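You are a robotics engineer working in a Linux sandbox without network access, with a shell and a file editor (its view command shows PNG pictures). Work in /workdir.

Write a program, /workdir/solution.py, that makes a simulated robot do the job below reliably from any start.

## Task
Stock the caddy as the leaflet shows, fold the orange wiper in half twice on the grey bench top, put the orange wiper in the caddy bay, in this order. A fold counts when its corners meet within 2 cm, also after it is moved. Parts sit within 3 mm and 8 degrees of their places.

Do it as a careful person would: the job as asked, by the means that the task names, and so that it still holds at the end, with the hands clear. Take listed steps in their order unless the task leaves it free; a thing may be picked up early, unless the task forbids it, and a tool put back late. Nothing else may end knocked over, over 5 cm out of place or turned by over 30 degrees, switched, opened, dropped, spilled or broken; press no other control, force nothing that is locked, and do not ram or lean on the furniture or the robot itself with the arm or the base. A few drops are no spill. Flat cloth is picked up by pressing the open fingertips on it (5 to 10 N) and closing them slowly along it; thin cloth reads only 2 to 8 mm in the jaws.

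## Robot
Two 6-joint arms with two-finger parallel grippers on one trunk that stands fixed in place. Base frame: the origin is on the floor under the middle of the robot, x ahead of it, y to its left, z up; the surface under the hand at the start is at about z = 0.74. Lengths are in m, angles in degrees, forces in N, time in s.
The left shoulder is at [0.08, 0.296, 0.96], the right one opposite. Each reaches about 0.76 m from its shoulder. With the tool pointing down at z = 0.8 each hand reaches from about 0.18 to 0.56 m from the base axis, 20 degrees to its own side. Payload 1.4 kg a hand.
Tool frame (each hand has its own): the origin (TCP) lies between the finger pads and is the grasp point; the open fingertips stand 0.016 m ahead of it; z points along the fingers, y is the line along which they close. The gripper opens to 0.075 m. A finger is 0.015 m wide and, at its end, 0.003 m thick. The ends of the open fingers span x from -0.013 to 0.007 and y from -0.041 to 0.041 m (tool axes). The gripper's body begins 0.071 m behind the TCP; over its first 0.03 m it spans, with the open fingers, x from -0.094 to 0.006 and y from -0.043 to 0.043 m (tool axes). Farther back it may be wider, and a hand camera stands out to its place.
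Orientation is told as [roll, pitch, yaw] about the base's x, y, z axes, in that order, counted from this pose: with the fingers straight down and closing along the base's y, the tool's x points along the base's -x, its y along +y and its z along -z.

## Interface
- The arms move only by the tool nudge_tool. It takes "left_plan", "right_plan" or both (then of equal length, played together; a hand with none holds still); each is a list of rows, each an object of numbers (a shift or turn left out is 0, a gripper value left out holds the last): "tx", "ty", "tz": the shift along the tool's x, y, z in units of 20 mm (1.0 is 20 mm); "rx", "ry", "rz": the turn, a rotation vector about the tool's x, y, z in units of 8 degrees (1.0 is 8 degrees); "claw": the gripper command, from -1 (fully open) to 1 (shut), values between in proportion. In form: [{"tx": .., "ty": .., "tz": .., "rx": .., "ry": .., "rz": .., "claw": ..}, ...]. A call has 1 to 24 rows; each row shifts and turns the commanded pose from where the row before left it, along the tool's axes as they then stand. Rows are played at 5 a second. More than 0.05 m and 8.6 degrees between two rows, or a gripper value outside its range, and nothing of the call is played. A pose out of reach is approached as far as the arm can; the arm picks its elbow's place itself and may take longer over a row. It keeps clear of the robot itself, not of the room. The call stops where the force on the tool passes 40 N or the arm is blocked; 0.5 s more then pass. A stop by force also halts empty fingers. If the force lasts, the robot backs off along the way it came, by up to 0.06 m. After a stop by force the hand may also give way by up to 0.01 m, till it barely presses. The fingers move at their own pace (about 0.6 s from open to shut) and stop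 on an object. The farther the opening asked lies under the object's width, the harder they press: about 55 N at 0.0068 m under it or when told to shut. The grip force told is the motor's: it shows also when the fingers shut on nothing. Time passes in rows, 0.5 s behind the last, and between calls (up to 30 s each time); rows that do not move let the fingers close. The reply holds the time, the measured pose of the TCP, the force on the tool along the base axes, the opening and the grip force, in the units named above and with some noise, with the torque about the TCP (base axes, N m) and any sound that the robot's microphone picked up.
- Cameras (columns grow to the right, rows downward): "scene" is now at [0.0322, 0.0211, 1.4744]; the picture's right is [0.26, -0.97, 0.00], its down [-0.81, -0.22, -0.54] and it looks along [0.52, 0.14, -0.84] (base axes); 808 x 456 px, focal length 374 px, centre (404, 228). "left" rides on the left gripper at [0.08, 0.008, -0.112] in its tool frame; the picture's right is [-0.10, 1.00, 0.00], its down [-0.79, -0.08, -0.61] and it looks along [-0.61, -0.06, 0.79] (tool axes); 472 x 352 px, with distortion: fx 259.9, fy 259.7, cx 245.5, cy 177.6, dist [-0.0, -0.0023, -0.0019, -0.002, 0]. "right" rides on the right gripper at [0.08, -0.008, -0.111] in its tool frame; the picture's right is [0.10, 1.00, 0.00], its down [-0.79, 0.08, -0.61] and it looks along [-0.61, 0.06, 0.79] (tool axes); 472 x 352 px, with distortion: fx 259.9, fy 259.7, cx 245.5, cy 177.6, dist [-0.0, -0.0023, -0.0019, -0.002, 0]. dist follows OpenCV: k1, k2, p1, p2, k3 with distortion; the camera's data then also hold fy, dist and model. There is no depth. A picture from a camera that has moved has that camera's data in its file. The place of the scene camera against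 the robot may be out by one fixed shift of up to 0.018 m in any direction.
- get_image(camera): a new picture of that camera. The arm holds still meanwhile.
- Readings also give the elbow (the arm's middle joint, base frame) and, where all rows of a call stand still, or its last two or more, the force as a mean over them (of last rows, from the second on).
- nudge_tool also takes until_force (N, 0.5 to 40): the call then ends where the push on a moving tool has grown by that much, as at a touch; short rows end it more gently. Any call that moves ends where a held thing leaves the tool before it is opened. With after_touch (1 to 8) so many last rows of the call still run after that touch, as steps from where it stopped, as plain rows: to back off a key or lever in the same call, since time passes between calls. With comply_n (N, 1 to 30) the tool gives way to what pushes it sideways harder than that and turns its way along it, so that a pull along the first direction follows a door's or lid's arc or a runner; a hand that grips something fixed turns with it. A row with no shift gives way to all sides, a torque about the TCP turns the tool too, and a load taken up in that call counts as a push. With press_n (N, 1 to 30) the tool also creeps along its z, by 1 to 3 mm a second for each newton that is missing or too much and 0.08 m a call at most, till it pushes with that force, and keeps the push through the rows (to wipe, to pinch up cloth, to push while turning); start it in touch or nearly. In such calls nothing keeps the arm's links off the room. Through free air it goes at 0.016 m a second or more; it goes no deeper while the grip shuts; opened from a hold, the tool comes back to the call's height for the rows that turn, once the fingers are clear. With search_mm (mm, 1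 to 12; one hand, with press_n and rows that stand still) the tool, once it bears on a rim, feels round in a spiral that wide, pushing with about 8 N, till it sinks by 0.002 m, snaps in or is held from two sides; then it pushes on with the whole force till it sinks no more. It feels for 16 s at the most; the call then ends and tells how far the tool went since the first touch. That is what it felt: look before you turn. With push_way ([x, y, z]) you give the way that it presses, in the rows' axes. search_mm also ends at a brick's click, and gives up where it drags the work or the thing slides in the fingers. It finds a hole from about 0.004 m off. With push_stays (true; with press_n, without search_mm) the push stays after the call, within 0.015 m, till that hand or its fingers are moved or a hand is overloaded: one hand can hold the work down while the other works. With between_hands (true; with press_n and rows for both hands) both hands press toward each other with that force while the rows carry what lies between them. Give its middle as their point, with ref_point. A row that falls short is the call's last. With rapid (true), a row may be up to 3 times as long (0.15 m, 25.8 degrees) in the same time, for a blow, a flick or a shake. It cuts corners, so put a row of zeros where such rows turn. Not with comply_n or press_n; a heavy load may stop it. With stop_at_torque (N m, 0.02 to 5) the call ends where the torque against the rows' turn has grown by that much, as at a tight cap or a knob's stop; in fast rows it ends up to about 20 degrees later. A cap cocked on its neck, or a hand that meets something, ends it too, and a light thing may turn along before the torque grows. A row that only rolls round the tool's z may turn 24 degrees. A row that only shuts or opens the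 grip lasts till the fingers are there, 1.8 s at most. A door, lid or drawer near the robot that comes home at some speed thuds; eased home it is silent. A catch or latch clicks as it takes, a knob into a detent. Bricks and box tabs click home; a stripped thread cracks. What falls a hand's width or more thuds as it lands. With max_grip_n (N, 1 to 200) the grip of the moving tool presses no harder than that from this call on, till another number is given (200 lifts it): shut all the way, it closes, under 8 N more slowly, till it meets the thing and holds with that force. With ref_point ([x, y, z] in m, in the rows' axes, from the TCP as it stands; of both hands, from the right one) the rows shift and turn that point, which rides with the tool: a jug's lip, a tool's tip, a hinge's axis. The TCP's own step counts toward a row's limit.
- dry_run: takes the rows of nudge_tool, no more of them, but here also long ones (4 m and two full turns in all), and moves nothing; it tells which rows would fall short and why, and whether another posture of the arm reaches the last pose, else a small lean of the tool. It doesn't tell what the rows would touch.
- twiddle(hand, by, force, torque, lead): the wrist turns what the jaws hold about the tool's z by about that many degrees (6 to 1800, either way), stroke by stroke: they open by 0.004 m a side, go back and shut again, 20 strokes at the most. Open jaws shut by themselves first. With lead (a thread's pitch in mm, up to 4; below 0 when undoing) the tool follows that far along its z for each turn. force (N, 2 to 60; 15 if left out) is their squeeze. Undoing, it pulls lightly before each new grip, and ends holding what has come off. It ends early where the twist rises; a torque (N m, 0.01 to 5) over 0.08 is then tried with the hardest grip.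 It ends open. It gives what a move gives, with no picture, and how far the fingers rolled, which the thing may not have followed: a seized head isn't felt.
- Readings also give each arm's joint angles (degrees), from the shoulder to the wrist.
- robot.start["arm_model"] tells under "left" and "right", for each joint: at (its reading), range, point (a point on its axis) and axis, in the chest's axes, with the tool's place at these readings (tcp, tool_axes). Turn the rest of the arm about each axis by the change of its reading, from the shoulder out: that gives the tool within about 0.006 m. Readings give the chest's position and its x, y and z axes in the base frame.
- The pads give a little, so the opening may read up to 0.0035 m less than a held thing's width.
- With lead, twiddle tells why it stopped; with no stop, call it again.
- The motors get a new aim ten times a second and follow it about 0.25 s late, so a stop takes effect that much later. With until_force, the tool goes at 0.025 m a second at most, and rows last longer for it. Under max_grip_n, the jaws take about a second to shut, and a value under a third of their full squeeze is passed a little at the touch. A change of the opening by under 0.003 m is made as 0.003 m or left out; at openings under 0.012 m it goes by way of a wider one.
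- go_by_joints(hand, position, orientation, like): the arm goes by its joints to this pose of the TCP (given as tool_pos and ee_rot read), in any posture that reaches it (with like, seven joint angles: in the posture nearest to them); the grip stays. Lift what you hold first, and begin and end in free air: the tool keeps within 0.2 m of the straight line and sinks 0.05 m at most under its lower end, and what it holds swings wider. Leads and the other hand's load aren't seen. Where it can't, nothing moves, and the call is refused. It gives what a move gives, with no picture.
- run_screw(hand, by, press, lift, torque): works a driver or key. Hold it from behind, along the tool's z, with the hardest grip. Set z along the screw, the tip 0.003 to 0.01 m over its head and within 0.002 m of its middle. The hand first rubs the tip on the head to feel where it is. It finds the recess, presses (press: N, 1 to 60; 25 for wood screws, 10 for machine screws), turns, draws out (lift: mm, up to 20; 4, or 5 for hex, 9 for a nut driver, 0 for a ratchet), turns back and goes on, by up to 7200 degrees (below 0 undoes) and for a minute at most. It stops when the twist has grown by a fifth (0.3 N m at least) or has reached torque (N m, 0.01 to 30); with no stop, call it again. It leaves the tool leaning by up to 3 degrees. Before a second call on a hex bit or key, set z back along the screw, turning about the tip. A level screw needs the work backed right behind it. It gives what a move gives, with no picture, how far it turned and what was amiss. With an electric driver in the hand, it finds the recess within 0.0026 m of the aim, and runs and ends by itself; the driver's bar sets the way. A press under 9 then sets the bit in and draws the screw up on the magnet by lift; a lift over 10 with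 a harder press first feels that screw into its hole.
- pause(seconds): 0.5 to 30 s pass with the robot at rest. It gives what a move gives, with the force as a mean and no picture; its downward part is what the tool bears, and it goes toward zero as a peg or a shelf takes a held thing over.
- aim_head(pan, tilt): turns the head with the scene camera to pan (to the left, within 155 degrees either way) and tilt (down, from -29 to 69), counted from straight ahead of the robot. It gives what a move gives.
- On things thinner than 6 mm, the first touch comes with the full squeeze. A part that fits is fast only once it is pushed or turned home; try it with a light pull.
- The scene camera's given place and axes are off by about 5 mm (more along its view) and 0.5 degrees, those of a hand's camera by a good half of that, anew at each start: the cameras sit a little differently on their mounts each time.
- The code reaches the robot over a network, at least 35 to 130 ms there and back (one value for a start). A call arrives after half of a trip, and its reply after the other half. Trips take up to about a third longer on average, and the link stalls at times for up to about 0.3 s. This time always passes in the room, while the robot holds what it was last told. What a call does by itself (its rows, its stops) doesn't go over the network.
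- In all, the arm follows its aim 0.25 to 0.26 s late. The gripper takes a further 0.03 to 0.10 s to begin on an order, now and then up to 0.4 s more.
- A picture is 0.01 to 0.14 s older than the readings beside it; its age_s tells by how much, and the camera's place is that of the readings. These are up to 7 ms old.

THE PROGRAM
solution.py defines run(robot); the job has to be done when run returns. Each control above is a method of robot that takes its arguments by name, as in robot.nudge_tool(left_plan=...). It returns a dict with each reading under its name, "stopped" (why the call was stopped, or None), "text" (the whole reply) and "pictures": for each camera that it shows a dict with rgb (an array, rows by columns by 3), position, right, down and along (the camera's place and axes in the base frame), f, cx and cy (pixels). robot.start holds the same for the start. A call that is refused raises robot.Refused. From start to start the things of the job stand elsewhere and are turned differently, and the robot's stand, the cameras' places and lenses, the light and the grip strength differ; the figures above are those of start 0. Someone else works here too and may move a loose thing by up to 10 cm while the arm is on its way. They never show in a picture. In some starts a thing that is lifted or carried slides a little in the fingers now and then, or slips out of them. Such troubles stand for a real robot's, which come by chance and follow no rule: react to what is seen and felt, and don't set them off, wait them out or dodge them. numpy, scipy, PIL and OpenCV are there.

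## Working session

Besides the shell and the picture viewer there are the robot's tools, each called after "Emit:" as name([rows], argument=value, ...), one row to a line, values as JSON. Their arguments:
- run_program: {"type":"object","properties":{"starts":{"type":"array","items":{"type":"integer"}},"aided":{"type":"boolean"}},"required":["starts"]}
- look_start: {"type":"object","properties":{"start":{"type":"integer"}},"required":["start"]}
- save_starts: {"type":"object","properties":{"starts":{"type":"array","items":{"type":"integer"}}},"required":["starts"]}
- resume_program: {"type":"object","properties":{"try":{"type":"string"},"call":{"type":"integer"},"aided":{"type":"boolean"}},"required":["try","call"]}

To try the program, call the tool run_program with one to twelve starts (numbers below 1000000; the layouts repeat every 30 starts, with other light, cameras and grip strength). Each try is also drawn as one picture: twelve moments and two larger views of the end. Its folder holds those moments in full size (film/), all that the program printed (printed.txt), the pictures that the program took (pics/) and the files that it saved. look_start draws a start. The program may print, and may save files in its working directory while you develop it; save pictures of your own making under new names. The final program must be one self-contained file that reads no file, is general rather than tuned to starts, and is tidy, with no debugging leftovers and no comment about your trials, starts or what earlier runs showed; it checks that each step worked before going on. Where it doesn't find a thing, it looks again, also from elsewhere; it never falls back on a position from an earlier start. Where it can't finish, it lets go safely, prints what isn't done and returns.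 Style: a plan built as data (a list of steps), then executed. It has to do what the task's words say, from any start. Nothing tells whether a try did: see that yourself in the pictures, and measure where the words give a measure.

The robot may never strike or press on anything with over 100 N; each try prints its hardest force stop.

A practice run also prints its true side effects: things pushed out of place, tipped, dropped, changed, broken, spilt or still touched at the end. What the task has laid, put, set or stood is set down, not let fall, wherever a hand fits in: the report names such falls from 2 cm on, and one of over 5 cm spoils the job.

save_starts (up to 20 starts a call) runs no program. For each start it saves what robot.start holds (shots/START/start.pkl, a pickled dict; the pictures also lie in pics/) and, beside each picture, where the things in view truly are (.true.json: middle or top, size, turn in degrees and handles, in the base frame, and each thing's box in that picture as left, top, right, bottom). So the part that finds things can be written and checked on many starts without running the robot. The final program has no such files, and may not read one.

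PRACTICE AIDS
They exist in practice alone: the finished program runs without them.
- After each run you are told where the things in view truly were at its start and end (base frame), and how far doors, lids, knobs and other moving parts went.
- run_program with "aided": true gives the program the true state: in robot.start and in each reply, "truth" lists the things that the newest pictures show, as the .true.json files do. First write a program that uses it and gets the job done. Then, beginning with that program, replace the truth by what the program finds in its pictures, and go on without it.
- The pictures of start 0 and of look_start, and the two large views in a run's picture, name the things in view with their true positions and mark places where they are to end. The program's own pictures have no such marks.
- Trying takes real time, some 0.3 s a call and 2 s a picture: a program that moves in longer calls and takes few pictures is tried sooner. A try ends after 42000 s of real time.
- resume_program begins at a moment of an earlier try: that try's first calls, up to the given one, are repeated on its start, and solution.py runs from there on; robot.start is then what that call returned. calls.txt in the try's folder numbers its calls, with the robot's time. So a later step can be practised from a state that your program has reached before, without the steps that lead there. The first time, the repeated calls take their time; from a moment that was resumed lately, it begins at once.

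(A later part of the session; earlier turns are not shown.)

View /workdir/view/v.png

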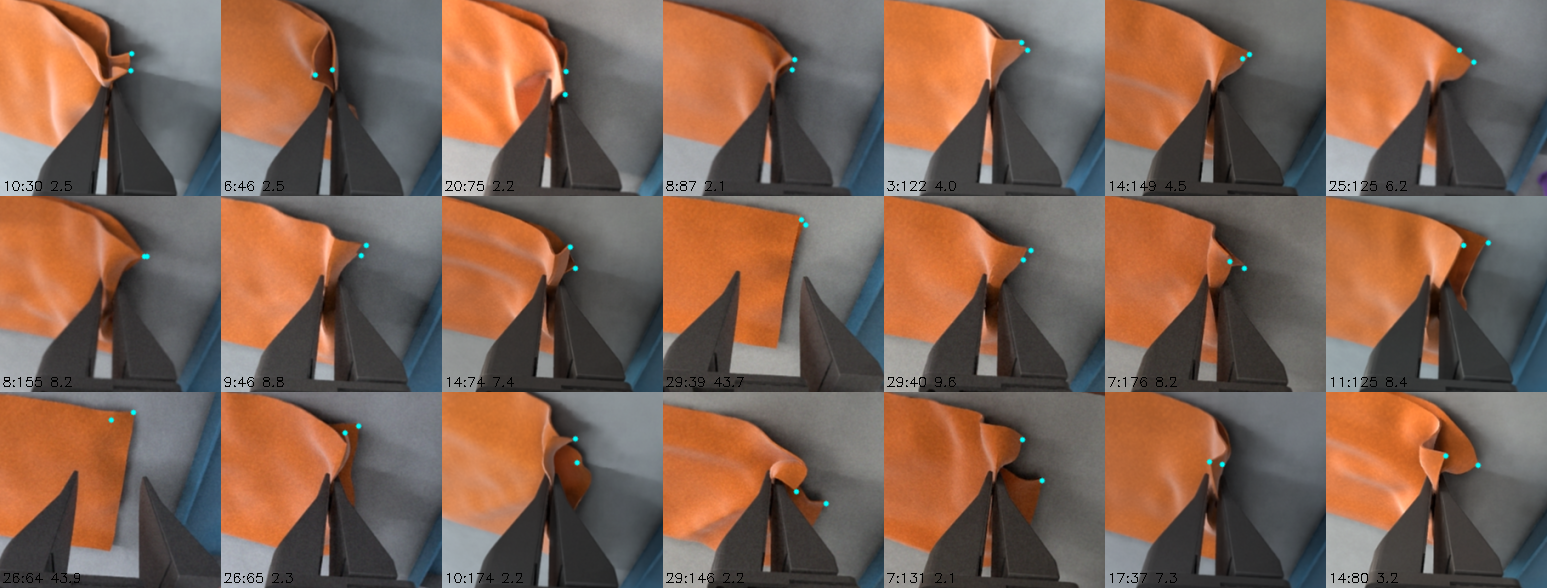

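```bash
cd /workdir/dev; for s in 1 17 29; do grep -a -B22 "RESULT reopen" ../runs/215_start$s/log.txt | grep -a "closed\|hanging\|view" | sed 's/^\[[0-9]*s //; s/sides.*//' | cut -c1-170; done; for s in 12 25; do grep -a -B16 "RESULT stow" ../runs/215_start$s/log.txt | grep -a "closed \[0\|ST \|view\|touch" | sed 's/^\[[0-9]*s //' | cut -c1-170; done; grep -a -B6 "TROUBLE bay" ../runs/215_start14/log.txt | cut -c1-150 | head -8;  for s in 3 14 20 26; do grep -a -B16 "RESULT stow" ../runs/215_start$s/log.txt | grep -a "closed \[0"; done;  for s in 2 6 8 10; do grep -a -B16 "RESULT stow" ../runs/211_start$s/log.txt | grep -a "closed \[0"; done
```

```text
c187 t375.2] wiper closed [[0.289, -0.11, 0.747], [0.318, -0.308, 0.744], [0.308, -0.345, 0.744], [0.314, -0.056, 0.743]] 0.48 0.782 
c187 t375.2] closed [0.002, 0.002]
c189 t380.3] wiper hanging [[0.272, -0.082, 1.033], [0.292, -0.254, 1.019], [0.296, -0.287, 0.844], [0.298, -0.149, 0.779]] 0.17 1.08 
c193 t392.1] # spread 0.0503 view 53
c180 t326.9] wiper closed [[0.35, -0.389, 0.747], [0.382, -0.125, 0.741], [0.342, -0.146, 0.753], [0.354, -0.35, 0.745]] 0.47 0.782 
c180 t326.9] closed [0.0022, 0.0022]
c182 t332.8] wiper hanging [[0.343, -0.365, 0.87], [0.37, -0.143, 0.849], [0.31, -0.151, 1.021], [0.339, -0.317, 1.023]] 0.19 1.085 
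c186 t345.5] # spread 0.0471 view 53
c537 t1006.8] wiper closed [[0.327, -0.13, 0.754], [0.39, -0.119, 0.753], [0.362, -0.386, 0.746], [0.347, -0.344, 0.766]] 0.5 0.79 
c537 t1006.8] closed [0.0022, 0.0019]
c539 t1012.0] wiper hanging [[0.319, -0.131, 1.04], [0.358, -0.199, 0.845], [0.331, -0.375, 0.92], [0.336, -0.342, 1.05]] 0.23 1.096 
c543 t1024.1] # spread 0.0426 view 158
c195 t339.3] # spread 0.043 view 54
c207 t355.1] wiper closed [[0.352, -0.307, 0.742], [0.347, -0.024, 0.741], [0.338, -0.073, 0.749], [0.345, -0.263, 0.742]] 0.48 0.781 
c207 t355.1] closed [0.0022, 0.0022]
c209 t360.4] wiper hanging [[0.371, -0.292, 0.806], [0.383, -0.041, 0.816], [0.325, -0.073, 1.02], [0.336, -0.244, 1.017]] 0.15 1.073 
c213 t372.6] # spread 0.0427 view 60
c476 t796.9] ST flap 0.51
c478 t800.5] ST taking (1,-2,2) (-15,6,14) (-19,10,16) all 27
c480 t803.6] touch {'right': (array([ 0.2, -0. , -2. ]), array([ 0.2, -1.4,  5.7]))}
c484 t810.0] closed [0.0078]
c487 t816.7] ST down (2,-1,2) (-17,4,14) (-45,27,10) all 55
c492 t825.6] # stow 0.0242 view 133
c492 t825.6] ST stow (1,-2,2) (-18,4,14) (-46,26,10) all 55
c502 t812.9] ST flap 0.36
c504 t816.3] ST taking (-17,-12,3) (-20,-16,10) (-10,-17,10) all 27
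c506 t819.1] touch {'right': (array([-0.4,  0.3, -2.7]), array([-0.2, -0.9,  5.7]))}
c510 t825.2] closed [0.0108]
c513 t832.0] ST down (-13,-14,4) (-13,-12,8) (-10,-9,11) all 20
c518 t840.6] # stow 0.0141 view 143
c518 t840.6] ST stow (-10,-36,-2) (6,-47,-2) (3,-67,-2) all 67
[2308s c613 t1080.6] chosen 5.9 [(4, -10, array([0.3474, 0.0046]))]
[2316s c617 t1089.8] touch {'left': (array([ 1. ,  0.3, -0.9]), array([ 1.6, -1.4,  8.4]))}
[2335s c620 t1094.3] ST ironed v172 (-3,-3,9) (-2,-7,13) (-7,7,8) all 16
[2335s c620 t1094.3] chosen 4.3 [(4, -5, array([ 0.3413, -0.0089]))]
[2336s c622 t1095.9] PLIES 173 l (3,-13)(5,-15)=16
[2336s c622 t1095.9] ST look (-3,-3,9) (-2,-7,13) (-7,7,8) all 16
[2336s c622 t1095.9] TROUBLE bay the hands cannot take the wiper where it lies
--
[1535s c531 t858.6] closed [0.0032]
[2255s c598 t1052.1] closed [0.0086]
[1457s c337 t563.2] closed [0.0033]
[2224s c559 t991.8] closed [0.0031]
[2778s c460 t836.1] closed [0.0068]
[1300s c234 t418.8] closed [0.003]
[2712s c444 t801.1] closed [0.0032]
[2169s c366 t646.1] closed [0.0082]
[3743s c652 t1185.2] closed [0.0084]
[863s c175 t297.2] closed [0.0032]
```

```bash
cd /workdir/dev; cat full.py; python3 full.py 5 0.68 215_17:49,50,51,52,53 215_29:56,57,58,59,60 215_25:140,141,142,143 215_12:133
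```

```text
import sys,glob,pickle,numpy as np,cv2
from lib import *
# full.py cols scale RUN:n,n : whole pictures upright with true corners
cols=int(sys.argv[1]); S=float(sys.argv[2]); ims=[]
for a in sys.argv[3:]:
    R,ns=a.split(':'); fs=sorted(glob.glob(f'../runs/{R}v*.pkl' if R.endswith('/') else f'../runs/{R}/v*.pkl'))
    for n in ns.split(','):
        if int(n)>=len(fs): continue
        n=max(min(int(n),len(fs)-1),-len(fs)); v=load_view(fs[int(n)]); im=v.rgb; w=v.truth.get('orange wiper'); c=v.project(np.array(w['own_corners'])) if w else []
        if v.cam=='scene':
            m=v.project(np.array(w['centre'])).astype(int); im=cv2.resize(cv2.getRectSubPix(im,(236,176),tuple(map(float,m))),(472,352),interpolation=cv2.INTER_CUBIC); c=(c-m+[118,88])*2
        else: im=im[::-1,::-1]; c=np.array([471,351])-c if w else []
        im=cv2.resize(np.ascontiguousarray(im),None,fx=S,fy=S,interpolation=cv2.INTER_CUBIC); im=np.clip(im*1.2,0,255).astype(np.uint8)[...,::-1].copy(); cv2.putText(im,fs[int(n)].split('/')[-1][:-4],(2,14),0,0.5,(0,255,0))
        for k,p in enumerate(c): cv2.circle(im,tuple(int(x*S) for x in p),2,[(255,0,0),(0,255,0),(255,255,0),(255,0,255)][k],-1)
        ims.append(im)
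while len(ims)%cols: ims.append(ims[0]*0)
cv2.imwrite('../view/v.png',np.vstack([np.hstack(ims[i:i+cols]) for i in range(0,len(ims),cols)]))Traceback (most recent call last):
  File "/workdir/dev/full.py", line 17, in <module>
    cv2.imwrite('../view/v.png',np.vstack([np.hstack(ims[i:i+cols]) for i in range(0,len(ims),cols)]))
                                ~~~~~~~~~^^^^^^^^^^^^^^^^^^^^^^^^^^^^^^^^^^^^^^^^^^^^^^^^^^^^^^^^^^^^
    return _nx.concatenate(arrs, 0, dtype=dtype, casting=casting)
           ~~~~~~~~~~~~~~~^^^^^^^^^^^^^^^^^^^^^^^^^^^^^^^^^^^^^^^
ValueError: need at least one array to concatenate
```

View /workdir/view/v.png

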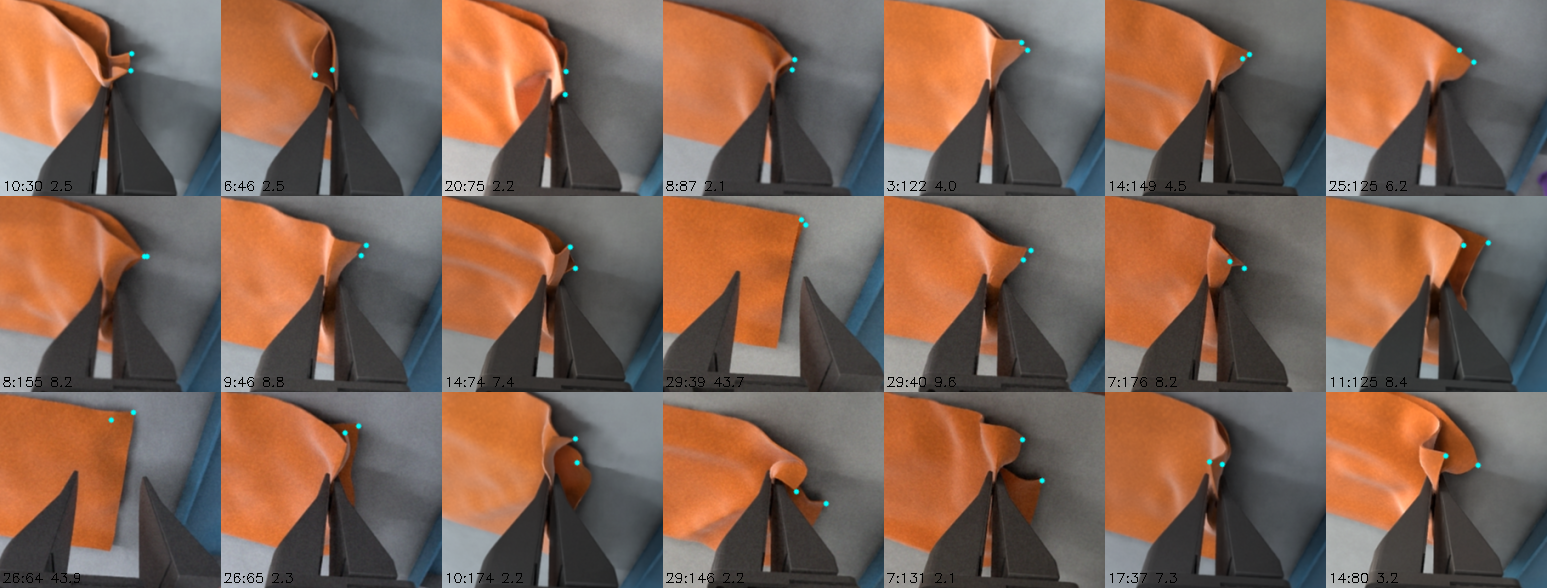

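```bash
cd /workdir/dev; wc -l src/*; cat src/66_folding.py
```

```text
   109 src/00_head.py
   308 src/10_arm.py
   105 src/20_view.py
   152 src/25_things.py
   286 src/30_deck.py
   167 src/35_parts.py
   198 src/40_room.py
   232 src/45_survey.py
   344 src/50_stocking.py
   188 src/60_wiper.py
   225 src/62_handling.py
   180 src/64_spreading.py
   453 src/66_folding.py
   121 src/90_run.py
  3068 total
# ---------------------------------------------------------------- folding the wiper

HALF_SIDE = 0.148
TAUT = 0.003
# How far the pinches for the first fold lie from the far hem, or from the near one.
TO_MIDDLE = {0: 0.142, 180: 0.152}
# For a number of plies: how deep their edge is gathered, how high the finger on them stands, and the weight on the fingers.
GATHERS = {1: (0.032, 0.0014, 4.5), 2: (0.036, 0.0038, 4.5), 4: (0.04, 0.0065, 5.0)}
# The patch of bench, along the edge and inward from the fingertips, that shows once all plies are gathered.
BARED = Chart((-0.02, -0.024), (-0.005, -0.015), 0.002)
# Stations of a held edge: how far it is inward of its place, and how high.
DRAWING = [(0.292, 0.303), (0.231, 0.256), (0.165, 0.216), (0.099, 0.161), (0.05, 0.099), (0.017, 0.047), (0, 0.008)]
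TRAILING = [(0.215, 0.165), (0.19, 0.128), (0.15, 0.112), (0.11, 0.095), (0.07, 0.068), (0.03, 0.035), (0, 0.012)]
# Stretches of the way over the second fold, each with the hand's roll, turn and lean at its end.
FLIPPING = [([(0.26, 0.05), (0.23, 0.088), (0.173, 0.11), (0.121, 0.1)], (-35, -30, 15)),
            ([(0.072, 0.067)], (-50, -25, 10)),
            ([(0.048, 0.042), (0.035, 0.026), (0.03, 0.014)], (-60, 0, 0))]
# Stations of the crease on its way into the bay: how far it is left of the bay's middle, and how high.
INTO_BAY = [(-0.24, 0.075), (-0.16, 0.085), (-0.08, 0.085), (-0.015, 0.06), (0.027, 0.035), (0.048, 0.012)]
END_GAP, CREEP = 0.03, 0.007
CORNER_OPENING, STROKE = 0.036, 0.066


@dataclass
class Hem:
    """An edge of the wiper with a corner for each hand. The cloth lies ahead of it, or behind it if it is mirrored."""

    corners: dict
    mirrored: bool = False

    @classmethod
    def near(cls, outline, heading=180):
        """The side of a four-sided outline that faces a heading."""
        return cls({hand: outline.frame[(outline.frame @ level(heading - 45 * side)).argmax()] for hand, side in SIDE.items()})

    @classmethod
    def running(cls, corner, heading, length, mirrored=False):
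        return cls({"left": corner, "right": corner + length * level(heading)}, mirrored)

    @property
    def middle(self):
        return np.mean(list(self.corners.values()), 0)

    @property
    def length(self):
        return np.linalg.norm(self.corners["right"] - self.corners["left"])

    @property
    def along(self):
        return unit(self.corners["right"] - self.corners["left"])

    @property
    def inward(self):
        return np.cross(UP, self.along) * (-1 if self.mirrored else 1)

    def ways(self, hand):
        """The directions of the cloth's two edges from a corner."""
        return np.array([self.inward, SIDE[hand] * self.along])


def hem_flaw(outline, hem, depth):
    """By how much a hem departs from its full length, or the outline for a depth behind it from the open cloth's."""
    offsets = (outline.points[outline.sure] - hem.middle) @ np.c_[hem.along, hem.inward]
    along, inward = offsets[offsets[:, 1] < depth].T
    return np.abs(np.r_[hem.length - WIPER_SIDE, np.minimum(WIPER_SIDE / 2 - np.abs(along), inward)]).max()


def near_hem(outline):
    """The near hem, if it runs straight between two of the cloth's own corners."""
    for left, right in permutations(outline.corners, 2):
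        hem = Hem({"left": left.point, "right": right.point})
        if hem.along[1] < -0.75 and max(left.blunt, right.blunt, hem_flaw(outline, hem, 0.04)) < 0.03:
            return hem


def gather(edge, inward, facing, plies):
    """A pinch that takes all plies at a point of an edge: one fingertip pins them, the other sweeps along the bench."""
    depth, rise, weight = GATHERS[plies]
    place = edge + (depth - 0.008) / 2 * inward + (BENCH_Z - WIPER_Z + 0.0008 + 0.33 * rise) * UP
    return Pinch(place, inward, depth + 0.008, inward * (depth + 0.008) / 2, facing, rise=rise, weight=weight)


def edge_gathers(hem, hand, inset):
    inside = SIDE[hand] * hem.along
    return [gather(hem.corners[hand] + (gap + inset) * inside, hem.inward, facing * inside, 1) for facing, gap in ((1, 0.006), (-1, 0.021))]


def middle_pleats(line, hand):
    """Pleats that raise the end of a line across the cloth."""
    inside = SIDE[hand] * line.along
    return [Pinch(line.corners[hand] + gap * inside, level(heading_of(line.inward) + turn), facing=facing * inside, cost=(turn / 10) ** 2)
            for facing, gap in ((1, 0.01), (-1, 0.024)) for turn in (0, -15, 15, -30, 30) if facing == SIDE[hand]]


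def hem_holds(room, hem, pinches_at):
    """Holds for both hands at the ends of an edge, or None."""
    if hem is None or min(corner[0] for corner in hem.corners.values()) < room.front + 0.008:
        return None
    holds, cost = best_holds(room, {hand: pinches_at(hem, hand) for hand in SIDE})
    dbg('chosen', cost, holds and [(round(h.heading), h.lean) for h in holds.values()])  #dbg
    return holds if cost < 40 else None


def ends_on(outline, line):
    """A line across the cloth, with its ends on the outline."""
    along, across = ((outline.points - line.middle) @ np.c_[line.along, line.inward]).T
    ends = {hand: along[(np.abs(across) < 0.015) & (side * along < 0)] for hand, side in SIDE.items()}
    return Hem({hand: line.middle + line.along * np.median(np.r_[each, 0]) for hand, each in ends.items()})


def middle_line(room, outline):
    """The line across the middle of the open cloth, measured from the hem that trailed, and the holds for its ends; or None."""
    hem = Hem.near(outline, room.trailed)
    if room.trailed == 0:
        hem = Hem({hand: hem.corners[other(hand)] for hand in SIDE}, mirrored=True)
    dbg('hem', room.trailed, round(hem_flaw(outline, hem, HALF_SIDE + 0.02), 3), round(outline.area / WIPER_SIDE**2, 2))  #dbg
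    if hem_flaw(outline, hem, HALF_SIDE + 0.02) < 0.018:
        middle = ends_on(outline, Hem({hand: corner + TO_MIDDLE[room.trailed] * hem.inward for hand, corner in hem.corners.items()}))
        holds = hem_holds(room, middle, middle_pleats)
        return holds and (middle, holds)


def lies_flat(rig, room, outline):
    """Whether the cloth lies open and square, where the hands can take it."""
    return bool(room.trailed is not None and outline.area > 0.885 * WIPER_SIDE**2 and middle_line(room, outline))


def lies_halved(rig, room, outline, within=0.03):
    return bool(outline.misfit(HALF_SIDE, 2 * HALF_SIDE) < within and Hem.near(outline).length > 1.5 * HALF_SIDE)


def lies_stacked(rig, room, outline, within=0.04):
    return outline.misfit(HALF_SIDE, HALF_SIDE) < within


def lies_in_bay(rig, room, outline):
    offsets = carry(np.linalg.inv(room.caddy), outline.points) - BAY_MIDDLE
    return np.abs(offsets[:, :2]).max() < BAY_HALF + 0.008 and lies_stacked(rig, room, outline)


def corner_offsets(outline, hem, corner, depth, within=0.025):
    """How far inward of a hem's expected corner its edge and, for a depth, its side show; None for what is hidden."""
    offsets = (outline.points[outline.sure] - hem.corners[corner]) @ hem.ways(corner).T
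    found = [None, None]
    for axis, last in enumerate((0.075, depth)):
        run = offsets[:, 1 - axis] - (found[0] or 0)
        near = (np.abs(offsets[:, axis]) < within) & (run > 0.006) & (run < last)
        if near.sum() > 10:
            found[axis] = np.median(offsets[near, axis])
    dbg('edge off', corner, found)  #dbg
    return found


def sight_edge(rig, edge, within=0.025, depth=0.045):
    """The edge with its corners where the hands' cameras show them."""
    corners = {}
    for hand, corner in edge.corners.items():
        across, along = corner_offsets(Outline(rig.look(hand), corner), edge, hand, depth, within)
        corners[hand] = corner + (across or 0) * edge.inward + (along or 0) * SIDE[hand] * edge.along
    return replace(edge, corners=corners)


def take_hem(rig, room, hem, holds, sighted=True):
    """Take an edge, sighted again from close by; tells the holds and where each lies from its corner, along the edge and inward."""
    if holds is None:
        raise Trouble("the hands cannot take the wiper where it lies")
    hover_over(rig, room, holds, 0.04)
    seen = sight_edge(rig, hem) if sighted else hem
    holds = {hand: hold.moved(pose_of(seen.corners[hand] - hem.corners[hand])) for hand, hold in holds.items()}
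    caught = pinch_up(rig, holds)
    again = {hand: hold.moved(pose_of(0.009 * SIDE[hand] * hem.along)) for hand, hold in holds.items() if hand not in caught}
    if again:
        hover_over(rig, room, again, 0.025)
        caught |= close_on(rig, again)
    holds = {hand: caught[hand] for hand in SIDE}
    offsets = {hand: (hold.pinch.at(0) - seen.corners[hand]) @ np.c_[seen.along, seen.inward] for hand, hold in holds.items()}
    return holds, {hand: offset - [SIDE[hand] * TAUT, 0] for hand, offset in offsets.items()}


def hinged(along):
    """The stiffness of hands that turn most easily about an edge."""
    return np.r_[6 - 5.5 * along[:2] ** 2, 3]


def tracks_over(place, offsets, stations):
    """Ways for both hands through stations: distances inward of their places on an edge, and heights."""
    return {hand: place.corners[hand] + offset @ [place.along, place.inward] + np.asarray(stations) @ [place.inward, UP] for hand, offset in offsets.items()}


def axes_of(holds):
    return {hand: hold.axes for hand, hold in holds.items()}


def hang_and_lay(rig, room, hem, axes, offsets, place, stations):
    """Lift a held edge to the first station over a place and go through the others; tells the hands' axes for that place."""
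    turn = turn_about_z(wrapped(heading_of(place.along) - heading_of(hem.along)))
    axes, tracks = {hand: turn[:3, :3] @ each for hand, each in axes.items()}, tracks_over(place, offsets, stations)
    carry_wiper(rig, room, {hand: track[0] for hand, track in tracks.items()}, axes, stiffness=hinged(unit(hem.along + place.along)))
    rig.look('scene'); W('hanging'); ST('hang')  #dbg
    lead_wiper(rig, room, {hand: track[1:] for hand, track in tracks.items()}, axes, stiffness=hinged(place.along))
    return axes


def open_along(rig, way, weight, opening=0.04, hands=SIDE):
    """Open the hands while they move along a way by half of their opening, and lift them."""
    [rig.look(hand) for hand in hands]; ST('down')  #dbg
    openings = line(0.003, opening, 8)
    rig.press({hand: [shifted(rig.arms[hand].pose, each / 2 * way) for each in openings] for hand in hands},
              dict.fromkeys(hands, [weight * (0.7 * way - UP)] * len(openings)), dict.fromkeys(hands, openings))
    lift_off(rig, dict.fromkeys(hands, weight), 0.045)


def draw_back(rig, room, near, holds):
    """Hang the open cloth from its near hem and lay it out toward the robot."""
    place = Hem.running(working_corner(room) + [0.006, 0.015, 0], -92, WIPER_SIDE)
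    holds, offsets = take_hem(rig, room, near, holds)
    axes = hang_and_lay(rig, room, near, axes_of(holds), offsets, place, DRAWING)
    ends = tracks_over(place, offsets, [0, BENCH_Z - WIPER_Z])
    touch_down(rig, {hand: at_tip(end, axes[hand]) for hand, end in ends.items()}, dict.fromkeys(SIDE, 3.0))
    open_along(rig, -place.inward, 3.0)
    room.trailed = 0


def turn_over(rig, room, near, holds, sighted=True):
    """Hang the open cloth from its near hem and lay it out away from the robot, so that the other hem comes near."""
    place = Hem.running(working_corner(room) + [0.31, -0.005, 0.012], -90, min(near.length + 0.025, WIPER_SIDE), mirrored=True)
    holds, offsets = take_hem(rig, room, near, holds, sighted)
    hang_and_lay(rig, room, near, axes_of(holds), offsets, place, DRAWING)
    let_go(rig, room)
    room.trailed = 180


def fold_first(rig, room, outline):
    """Lift the cloth by its middle line until the halves hang, and lay them down with their corners toward the robot."""
    if not lies_flat(rig, room, outline):
        raise Trouble("the wiper does not lie flat")
    middle, holds = middle_line(room, outline)
    dbg_flat()  #dbg
    place = Hem.running(working_corner(room) + [0.15, -0.015, 0], -90, WIPER_SIDE, mirrored=True)
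    holds, offsets = take_hem(rig, room, middle, holds, sighted=False)
    hang_and_lay(rig, room, middle, axes_of(holds), offsets, place, TRAILING)
    open_along(rig, -place.inward, 0.0)
    room.goes = []


def corner_pleats(hem, corner, inset=0.01):
    """Pleats along a hem that take the top ply alone, at an inset from one of its corners."""
    inward, way = hem.ways(corner)
    place = hem.corners[corner] + 0.009 * inward + (inset + CORNER_OPENING / 2) * way
    return [Pinch(place, way, CORNER_OPENING, way * CORNER_OPENING / 2, inward, weight=6.0)]


def stroke_to(end, inward, facing=None, cost=0):
    """A pinch that is to be opened, so that its outer fingertip glides to an end."""
    return Pinch(end + STROKE / 2 * inward + 0.001 * UP, -inward, STROKE, inward * STROKE / 2, facing, cost, rise=0.0012, weight=5.0)


def corner_strokes(hem, corner, inset):
    """Strokes along either edge that end at an inset from a corner."""
    return [stroke_to(hem.corners[corner] + (0.019 - 0.003 * facing) * aside + inset * way, way, facing * aside, cost)
            for cost, (aside, way) in zip((0, 10), permutations(hem.ways(corner))) for facing in (1, -1)]


def in_turns(rig, room, pinches):
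    """Holds for the pinches: for both hands at once if there is room, else for one while the other is out of the way."""
    holds = len(pinches) == 2 and best_holds(room, pinches)[0]
    if holds:
        yield holds
        return
    for hand, some in pinches.items():
        park(rig, room, [other(hand)])
        yield choose_holds(room, {hand: some}, rig.arms[other(hand)].balls)


def top_outline(room, outline):
    """The folded cloth's outline at the height of its upper plies."""
    return Outline(outline.view, z=room.floor(outline.middle) + 0.003)


def corners_to_mind(room, outline):
    """The near edge of the folded cloth, and for each hand that is needed the end of it where the cloth's corners lie."""
    hem = Hem.near(top_outline(room, outline))
    if hem.length > 1.5 * HALF_SIDE:
        return hem, {hand: hand for hand in SIDE}
    return hem, {"left" if hem.middle[1] > 0 else "right": "right"}


def work_fingers(rig, room, pinches, first, last):
    """Set fingertips down at one opening and bring them to another: one of them pins the plies while the other moves."""
    openings = line(first, last, int(abs(last - first) / 0.0055) + 1)
    for holds in in_turns(rig, room, pinches):
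        hover_over(rig, room, holds, 0.035, first)
        weights = {hand: hold.pinch.weight for hand, hold in holds.items()}
        misses = touch_down(rig, {hand: hold.pose(first) for hand, hold in holds.items()}, weights)
        pushes = {hand: 3 * np.sign(first - last) * unit(hold.pinch.drift) - weights[hand] * UP for hand, hold in holds.items()}
        rig.press({hand: [shifted(hold.pose(each), misses[hand]) for each in openings] for hand, hold in holds.items()},
                  {hand: [push] * len(openings) for hand, push in pushes.items()}, dict.fromkeys(holds, openings))
        first > last and ([rig.look(hand) for hand in holds], ST(f'drawn {first:.3f} {last:.3f}'))  #dbg
        lift_off(rig, weights, 0.035)
        [rig.look(hand) for hand in holds]; ST(f'ironed v{_D.n-1}')  #dbg


def stroke(rig, room, pinches):
    work_fingers(rig, room, pinches, 0.003, STROKE)


def sight_plies(rig, room, outline):
    """Where the folded cloth's corners lie: the top ply's corner and the outline's tips, from close by."""
    (hem, corners), found = corners_to_mind(room, outline), {}
    for holds in in_turns(rig, room, {hand: corner_pleats(hem, corner) for hand, corner in corners.items()}):
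        hover_over(rig, room, holds, 0.045, FULL_OPENING)
        found |= {hand: ply_corners(rig.look(hand), hem.corners[corners[hand]], hem.ways(corners[hand])) for hand in holds}
    dbg_plies(hem, found, outline)  #dbg
    return found


def draw_up(rig, room, hand, top, ways, shortfalls):
    """Draw the top ply's corner out by its shortfalls along both edges, toward a fingertip that pins the plies under it."""
    inward, shortfall = unit(shortfalls) @ ways, np.linalg.norm(shortfalls)
    opening = shortfall + 0.013 / unit(shortfalls).max()
    place = top + 0.018 * ways.sum(0) - opening / 2 * inward
    work_fingers(rig, room, {hand: [Pinch(place, inward, opening, -inward * opening / 2, rise=0.001, weight=5.5)]},
                 opening, opening - shortfall + 0.004)


def smooth_corners(rig, room, outline):
    """Stroke curls and ripples out of the folded cloth's corners, and draw the top ply out where it falls short."""
    hem, corners = corners_to_mind(room, outline)
    for inset in (0.0, 0.008):
        stroke(rig, room, {hand: corner_strokes(hem, corner, inset) for hand, corner in corners.items()})
    for _ in range(2):
        drawn = False
        for hand, (top, *others) in sight_plies(rig, room, outline).items():
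            ways = hem.ways(corners[hand])
            shortfalls = np.maximum(((top - others) @ ways.T).max(0), 0)
            if 0.012 < np.linalg.norm(shortfalls) < 0.05:
                draw_up(rig, room, hand, top, ways, shortfalls)
                drawn = True
        if not drawn:
            break


def smooth_stack(rig, room, outline):
    """Roll out the far corner if it has lagged behind in the second fold, and smooth the near one."""
    if outline.has_flap:
        far = Hem.near(top_outline(room, outline), 0)
        diagonal = unit(far.ways("left").sum(0))
        for end in (0.085, 0.045, 0.008):
            stroke(rig, room, {"right": [stroke_to(far.corners["left"] + end * diagonal, diagonal)]})
        outline = look_over(rig, room)
    smooth_corners(rig, room, outline)


def corners_meet(rig, room, outline, within):
    return all(pdist(points).max() < within for points in sight_plies(rig, room, outline).values())


def halves_match(rig, room, outline):
    return corners_meet(rig, room, outline, 0.017) and lies_halved(rig, room, outline, 0.02)


def quarters_match(rig, room, outline):
    return corners_meet(rig, room, outline, 0.019) and lies_stacked(rig, room, outline, 0.025) and not outline.has_flap


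def rests_in_bay(rig, room, outline):
    return quarters_match(rig, room, outline) and lies_in_bay(rig, room, outline)


def reopen(rig, room, outline):
    """Open the cloth that lies folded in half by its top ply."""
    hem = Hem({hand: points[0] for hand, points in sight_plies(rig, room, outline).items()})
    turn_over(rig, room, hem, choose_holds(room, {hand: corner_pleats(hem, hand, 0.032) for hand in SIDE}), sighted=False)


def side_edge(outline, hand):
    """The folded cloth's edge on a hand's side, from its near corner to its far one."""
    edge = Hem.near(outline, 90 * SIDE[hand])
    return Hem({"left": edge.corners[other(hand)], "right": edge.corners[hand]}, mirrored=hand == "left")


def sight_corner(rig, hand, edge, depth=0.045):
    """The edge moved to where a hand's camera shows its near corner."""
    across, along = corner_offsets(Outline(rig.look(hand), edge.corners["left"], edge.middle[2]), edge, "left", depth)
    shift = (across or 0) * edge.inward + (along or 0) * edge.along
    return replace(edge, corners={each: point + shift for each, point in edge.corners.items()})


def rolled(axes, roll, turn=0, lean=0):
    """Axes of a hand that has rolled about the edge that it holds, its back toward the left, and then turned and leaned."""
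    rolling = Rotation.from_rotvec(roll * level(heading_of(axes[:, 1]) + 90), degrees=True)
    return (Rotation.from_euler("zy", [turn, -lean], degrees=True) * rolling).as_matrix() @ axes


def slip_off(rig, hand, opening):
    """Open a hand with its lower finger at rest, and draw it back, out from under the edge that it held."""
    rig.look(hand); ST('down')  #dbg
    _, across, ahead = rig.arms[hand].pose[:3, :3].T
    rig.shift({hand: opening / 2 * across * np.sign(across[2])}, jaws={hand: opening}, rest=2)
    rig.shift({hand: -0.06 * ahead}, step=0.012)


def stays_behind(view, edge):
    """Whether a ply still lies on the bench beside the fingers that have gathered an edge."""
    places = at_height(tip_of(view.tool), edge.middle[2]) + BARED.points(0)[..., :2] @ [edge.along, edge.inward]
    dbg_behind(view, places)  #dbg
    return view.sample(view.project(places), wiper_cover(view)).mean() > 0.4


def take_edge(rig, room, edge, inset, plies):
    """Gather all plies of an edge with the right hand, at an inset from its near corner; tells the hold and the edge as seen."""
    park(rig, room, ["left"])
    pinch = gather(edge.corners["left"] + inset * edge.along, edge.inward, edge.along, plies)
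    holds = choose_holds(room, {"right": [pinch]}, rig.arms["left"].balls)
    hover_over(rig, room, holds, 0.04)
    seen = sight_corner(rig, "right", edge)
    ST('taking')  #dbg
    return close_on(rig, {"right": holds["right"].moved(pose_of(seen.middle - edge.middle))})["right"], seen


def fold_second(rig, room, outline):
    """Take the doubled cloth's left end and bring it over onto the right one."""
    goal = side_edge(outline, "right")
    hold, edge = take_edge(rig, room, side_edge(outline, "left"), END_GAP, 2)
    if rig.arms["right"].opening > TWO_PLIES or stays_behind(rig.look("right"), edge):
        back = hold.pinch.at(0) - 0.01 * edge.inward + np.outer([0.025, 0.012], UP)
        lead_wiper(rig, room, {"right": back}, {"right": rolled(hold.axes, 30)}, stiffness=hinged(edge.along))
        slip_off(rig, "right", 0.035)
        raise Trouble("the fingers did not catch both plies cleanly")
    inset = (hold.pinch.at(0) - edge.corners["left"]) @ edge.along
    for stations, angles in FLIPPING:
        track = goal.corners["left"] + (inset - CREEP) * goal.along + np.array(stations) @ [goal.inward, UP]
        lead_wiper(rig, room, {"right": track}, {"right": rolled(hold.axes, *angles)}, stiffness=hinged(goal.along), step=0.02, rest=2)
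        if stations is not FLIPPING[-1][0]:
            goal = sight_corner(rig, "right", goal, 0.03)
    rig.settle({"right": at_tip(track[-1], rig.arms["right"].pose[:3, :3])}, within=0.003, tries=1)
    dbg('aims', goal.corners["left"], track[-1], tips(rig))  #dbg
    slip_off(rig, "right", 0.016)


def stow_wiper(rig, room, outline):
    """Take the folded cloth by the middle of its crease and draw it over the rim into the bay, with its corners trailing."""
    crease = side_edge(top_outline(room, outline), "left")
    hold, crease = take_edge(rig, room, crease, crease.length / 2 + 0.003, 4)
    start, (ahead, left, _) = hold.pinch.at(0), room.caddy[:3, :3].T
    stations = at_height(carry(room.caddy, BAY_MIDDLE), BAY_Z) + np.array(INTO_BAY) @ [left, UP]
    track = [start + 0.06 * UP, *(each for each in stations[:-2] if (each - start) @ left > 0.03), *stations[-2:]]
    axes = rolled(hold.axes, 30, heading_of(ahead) - heading_of(crease.along))
    lead_wiper(rig, room, {"right": track}, {"right": axes}, np.minimum(line(0, 3, len(track)), 1), stiffness=hinged(ahead), step=0.02)
    rig.look('scene'); ST('down')  #dbg
    rig.shift({"right": 0.004 * left}, jaws={"right": 0.016}, rest=2)
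    rig.shift({"right": 0.02 * left + 0.008 * UP}, step=0.01)
    rig.shift({"right": 0.045 * UP - 0.005 * left})
```

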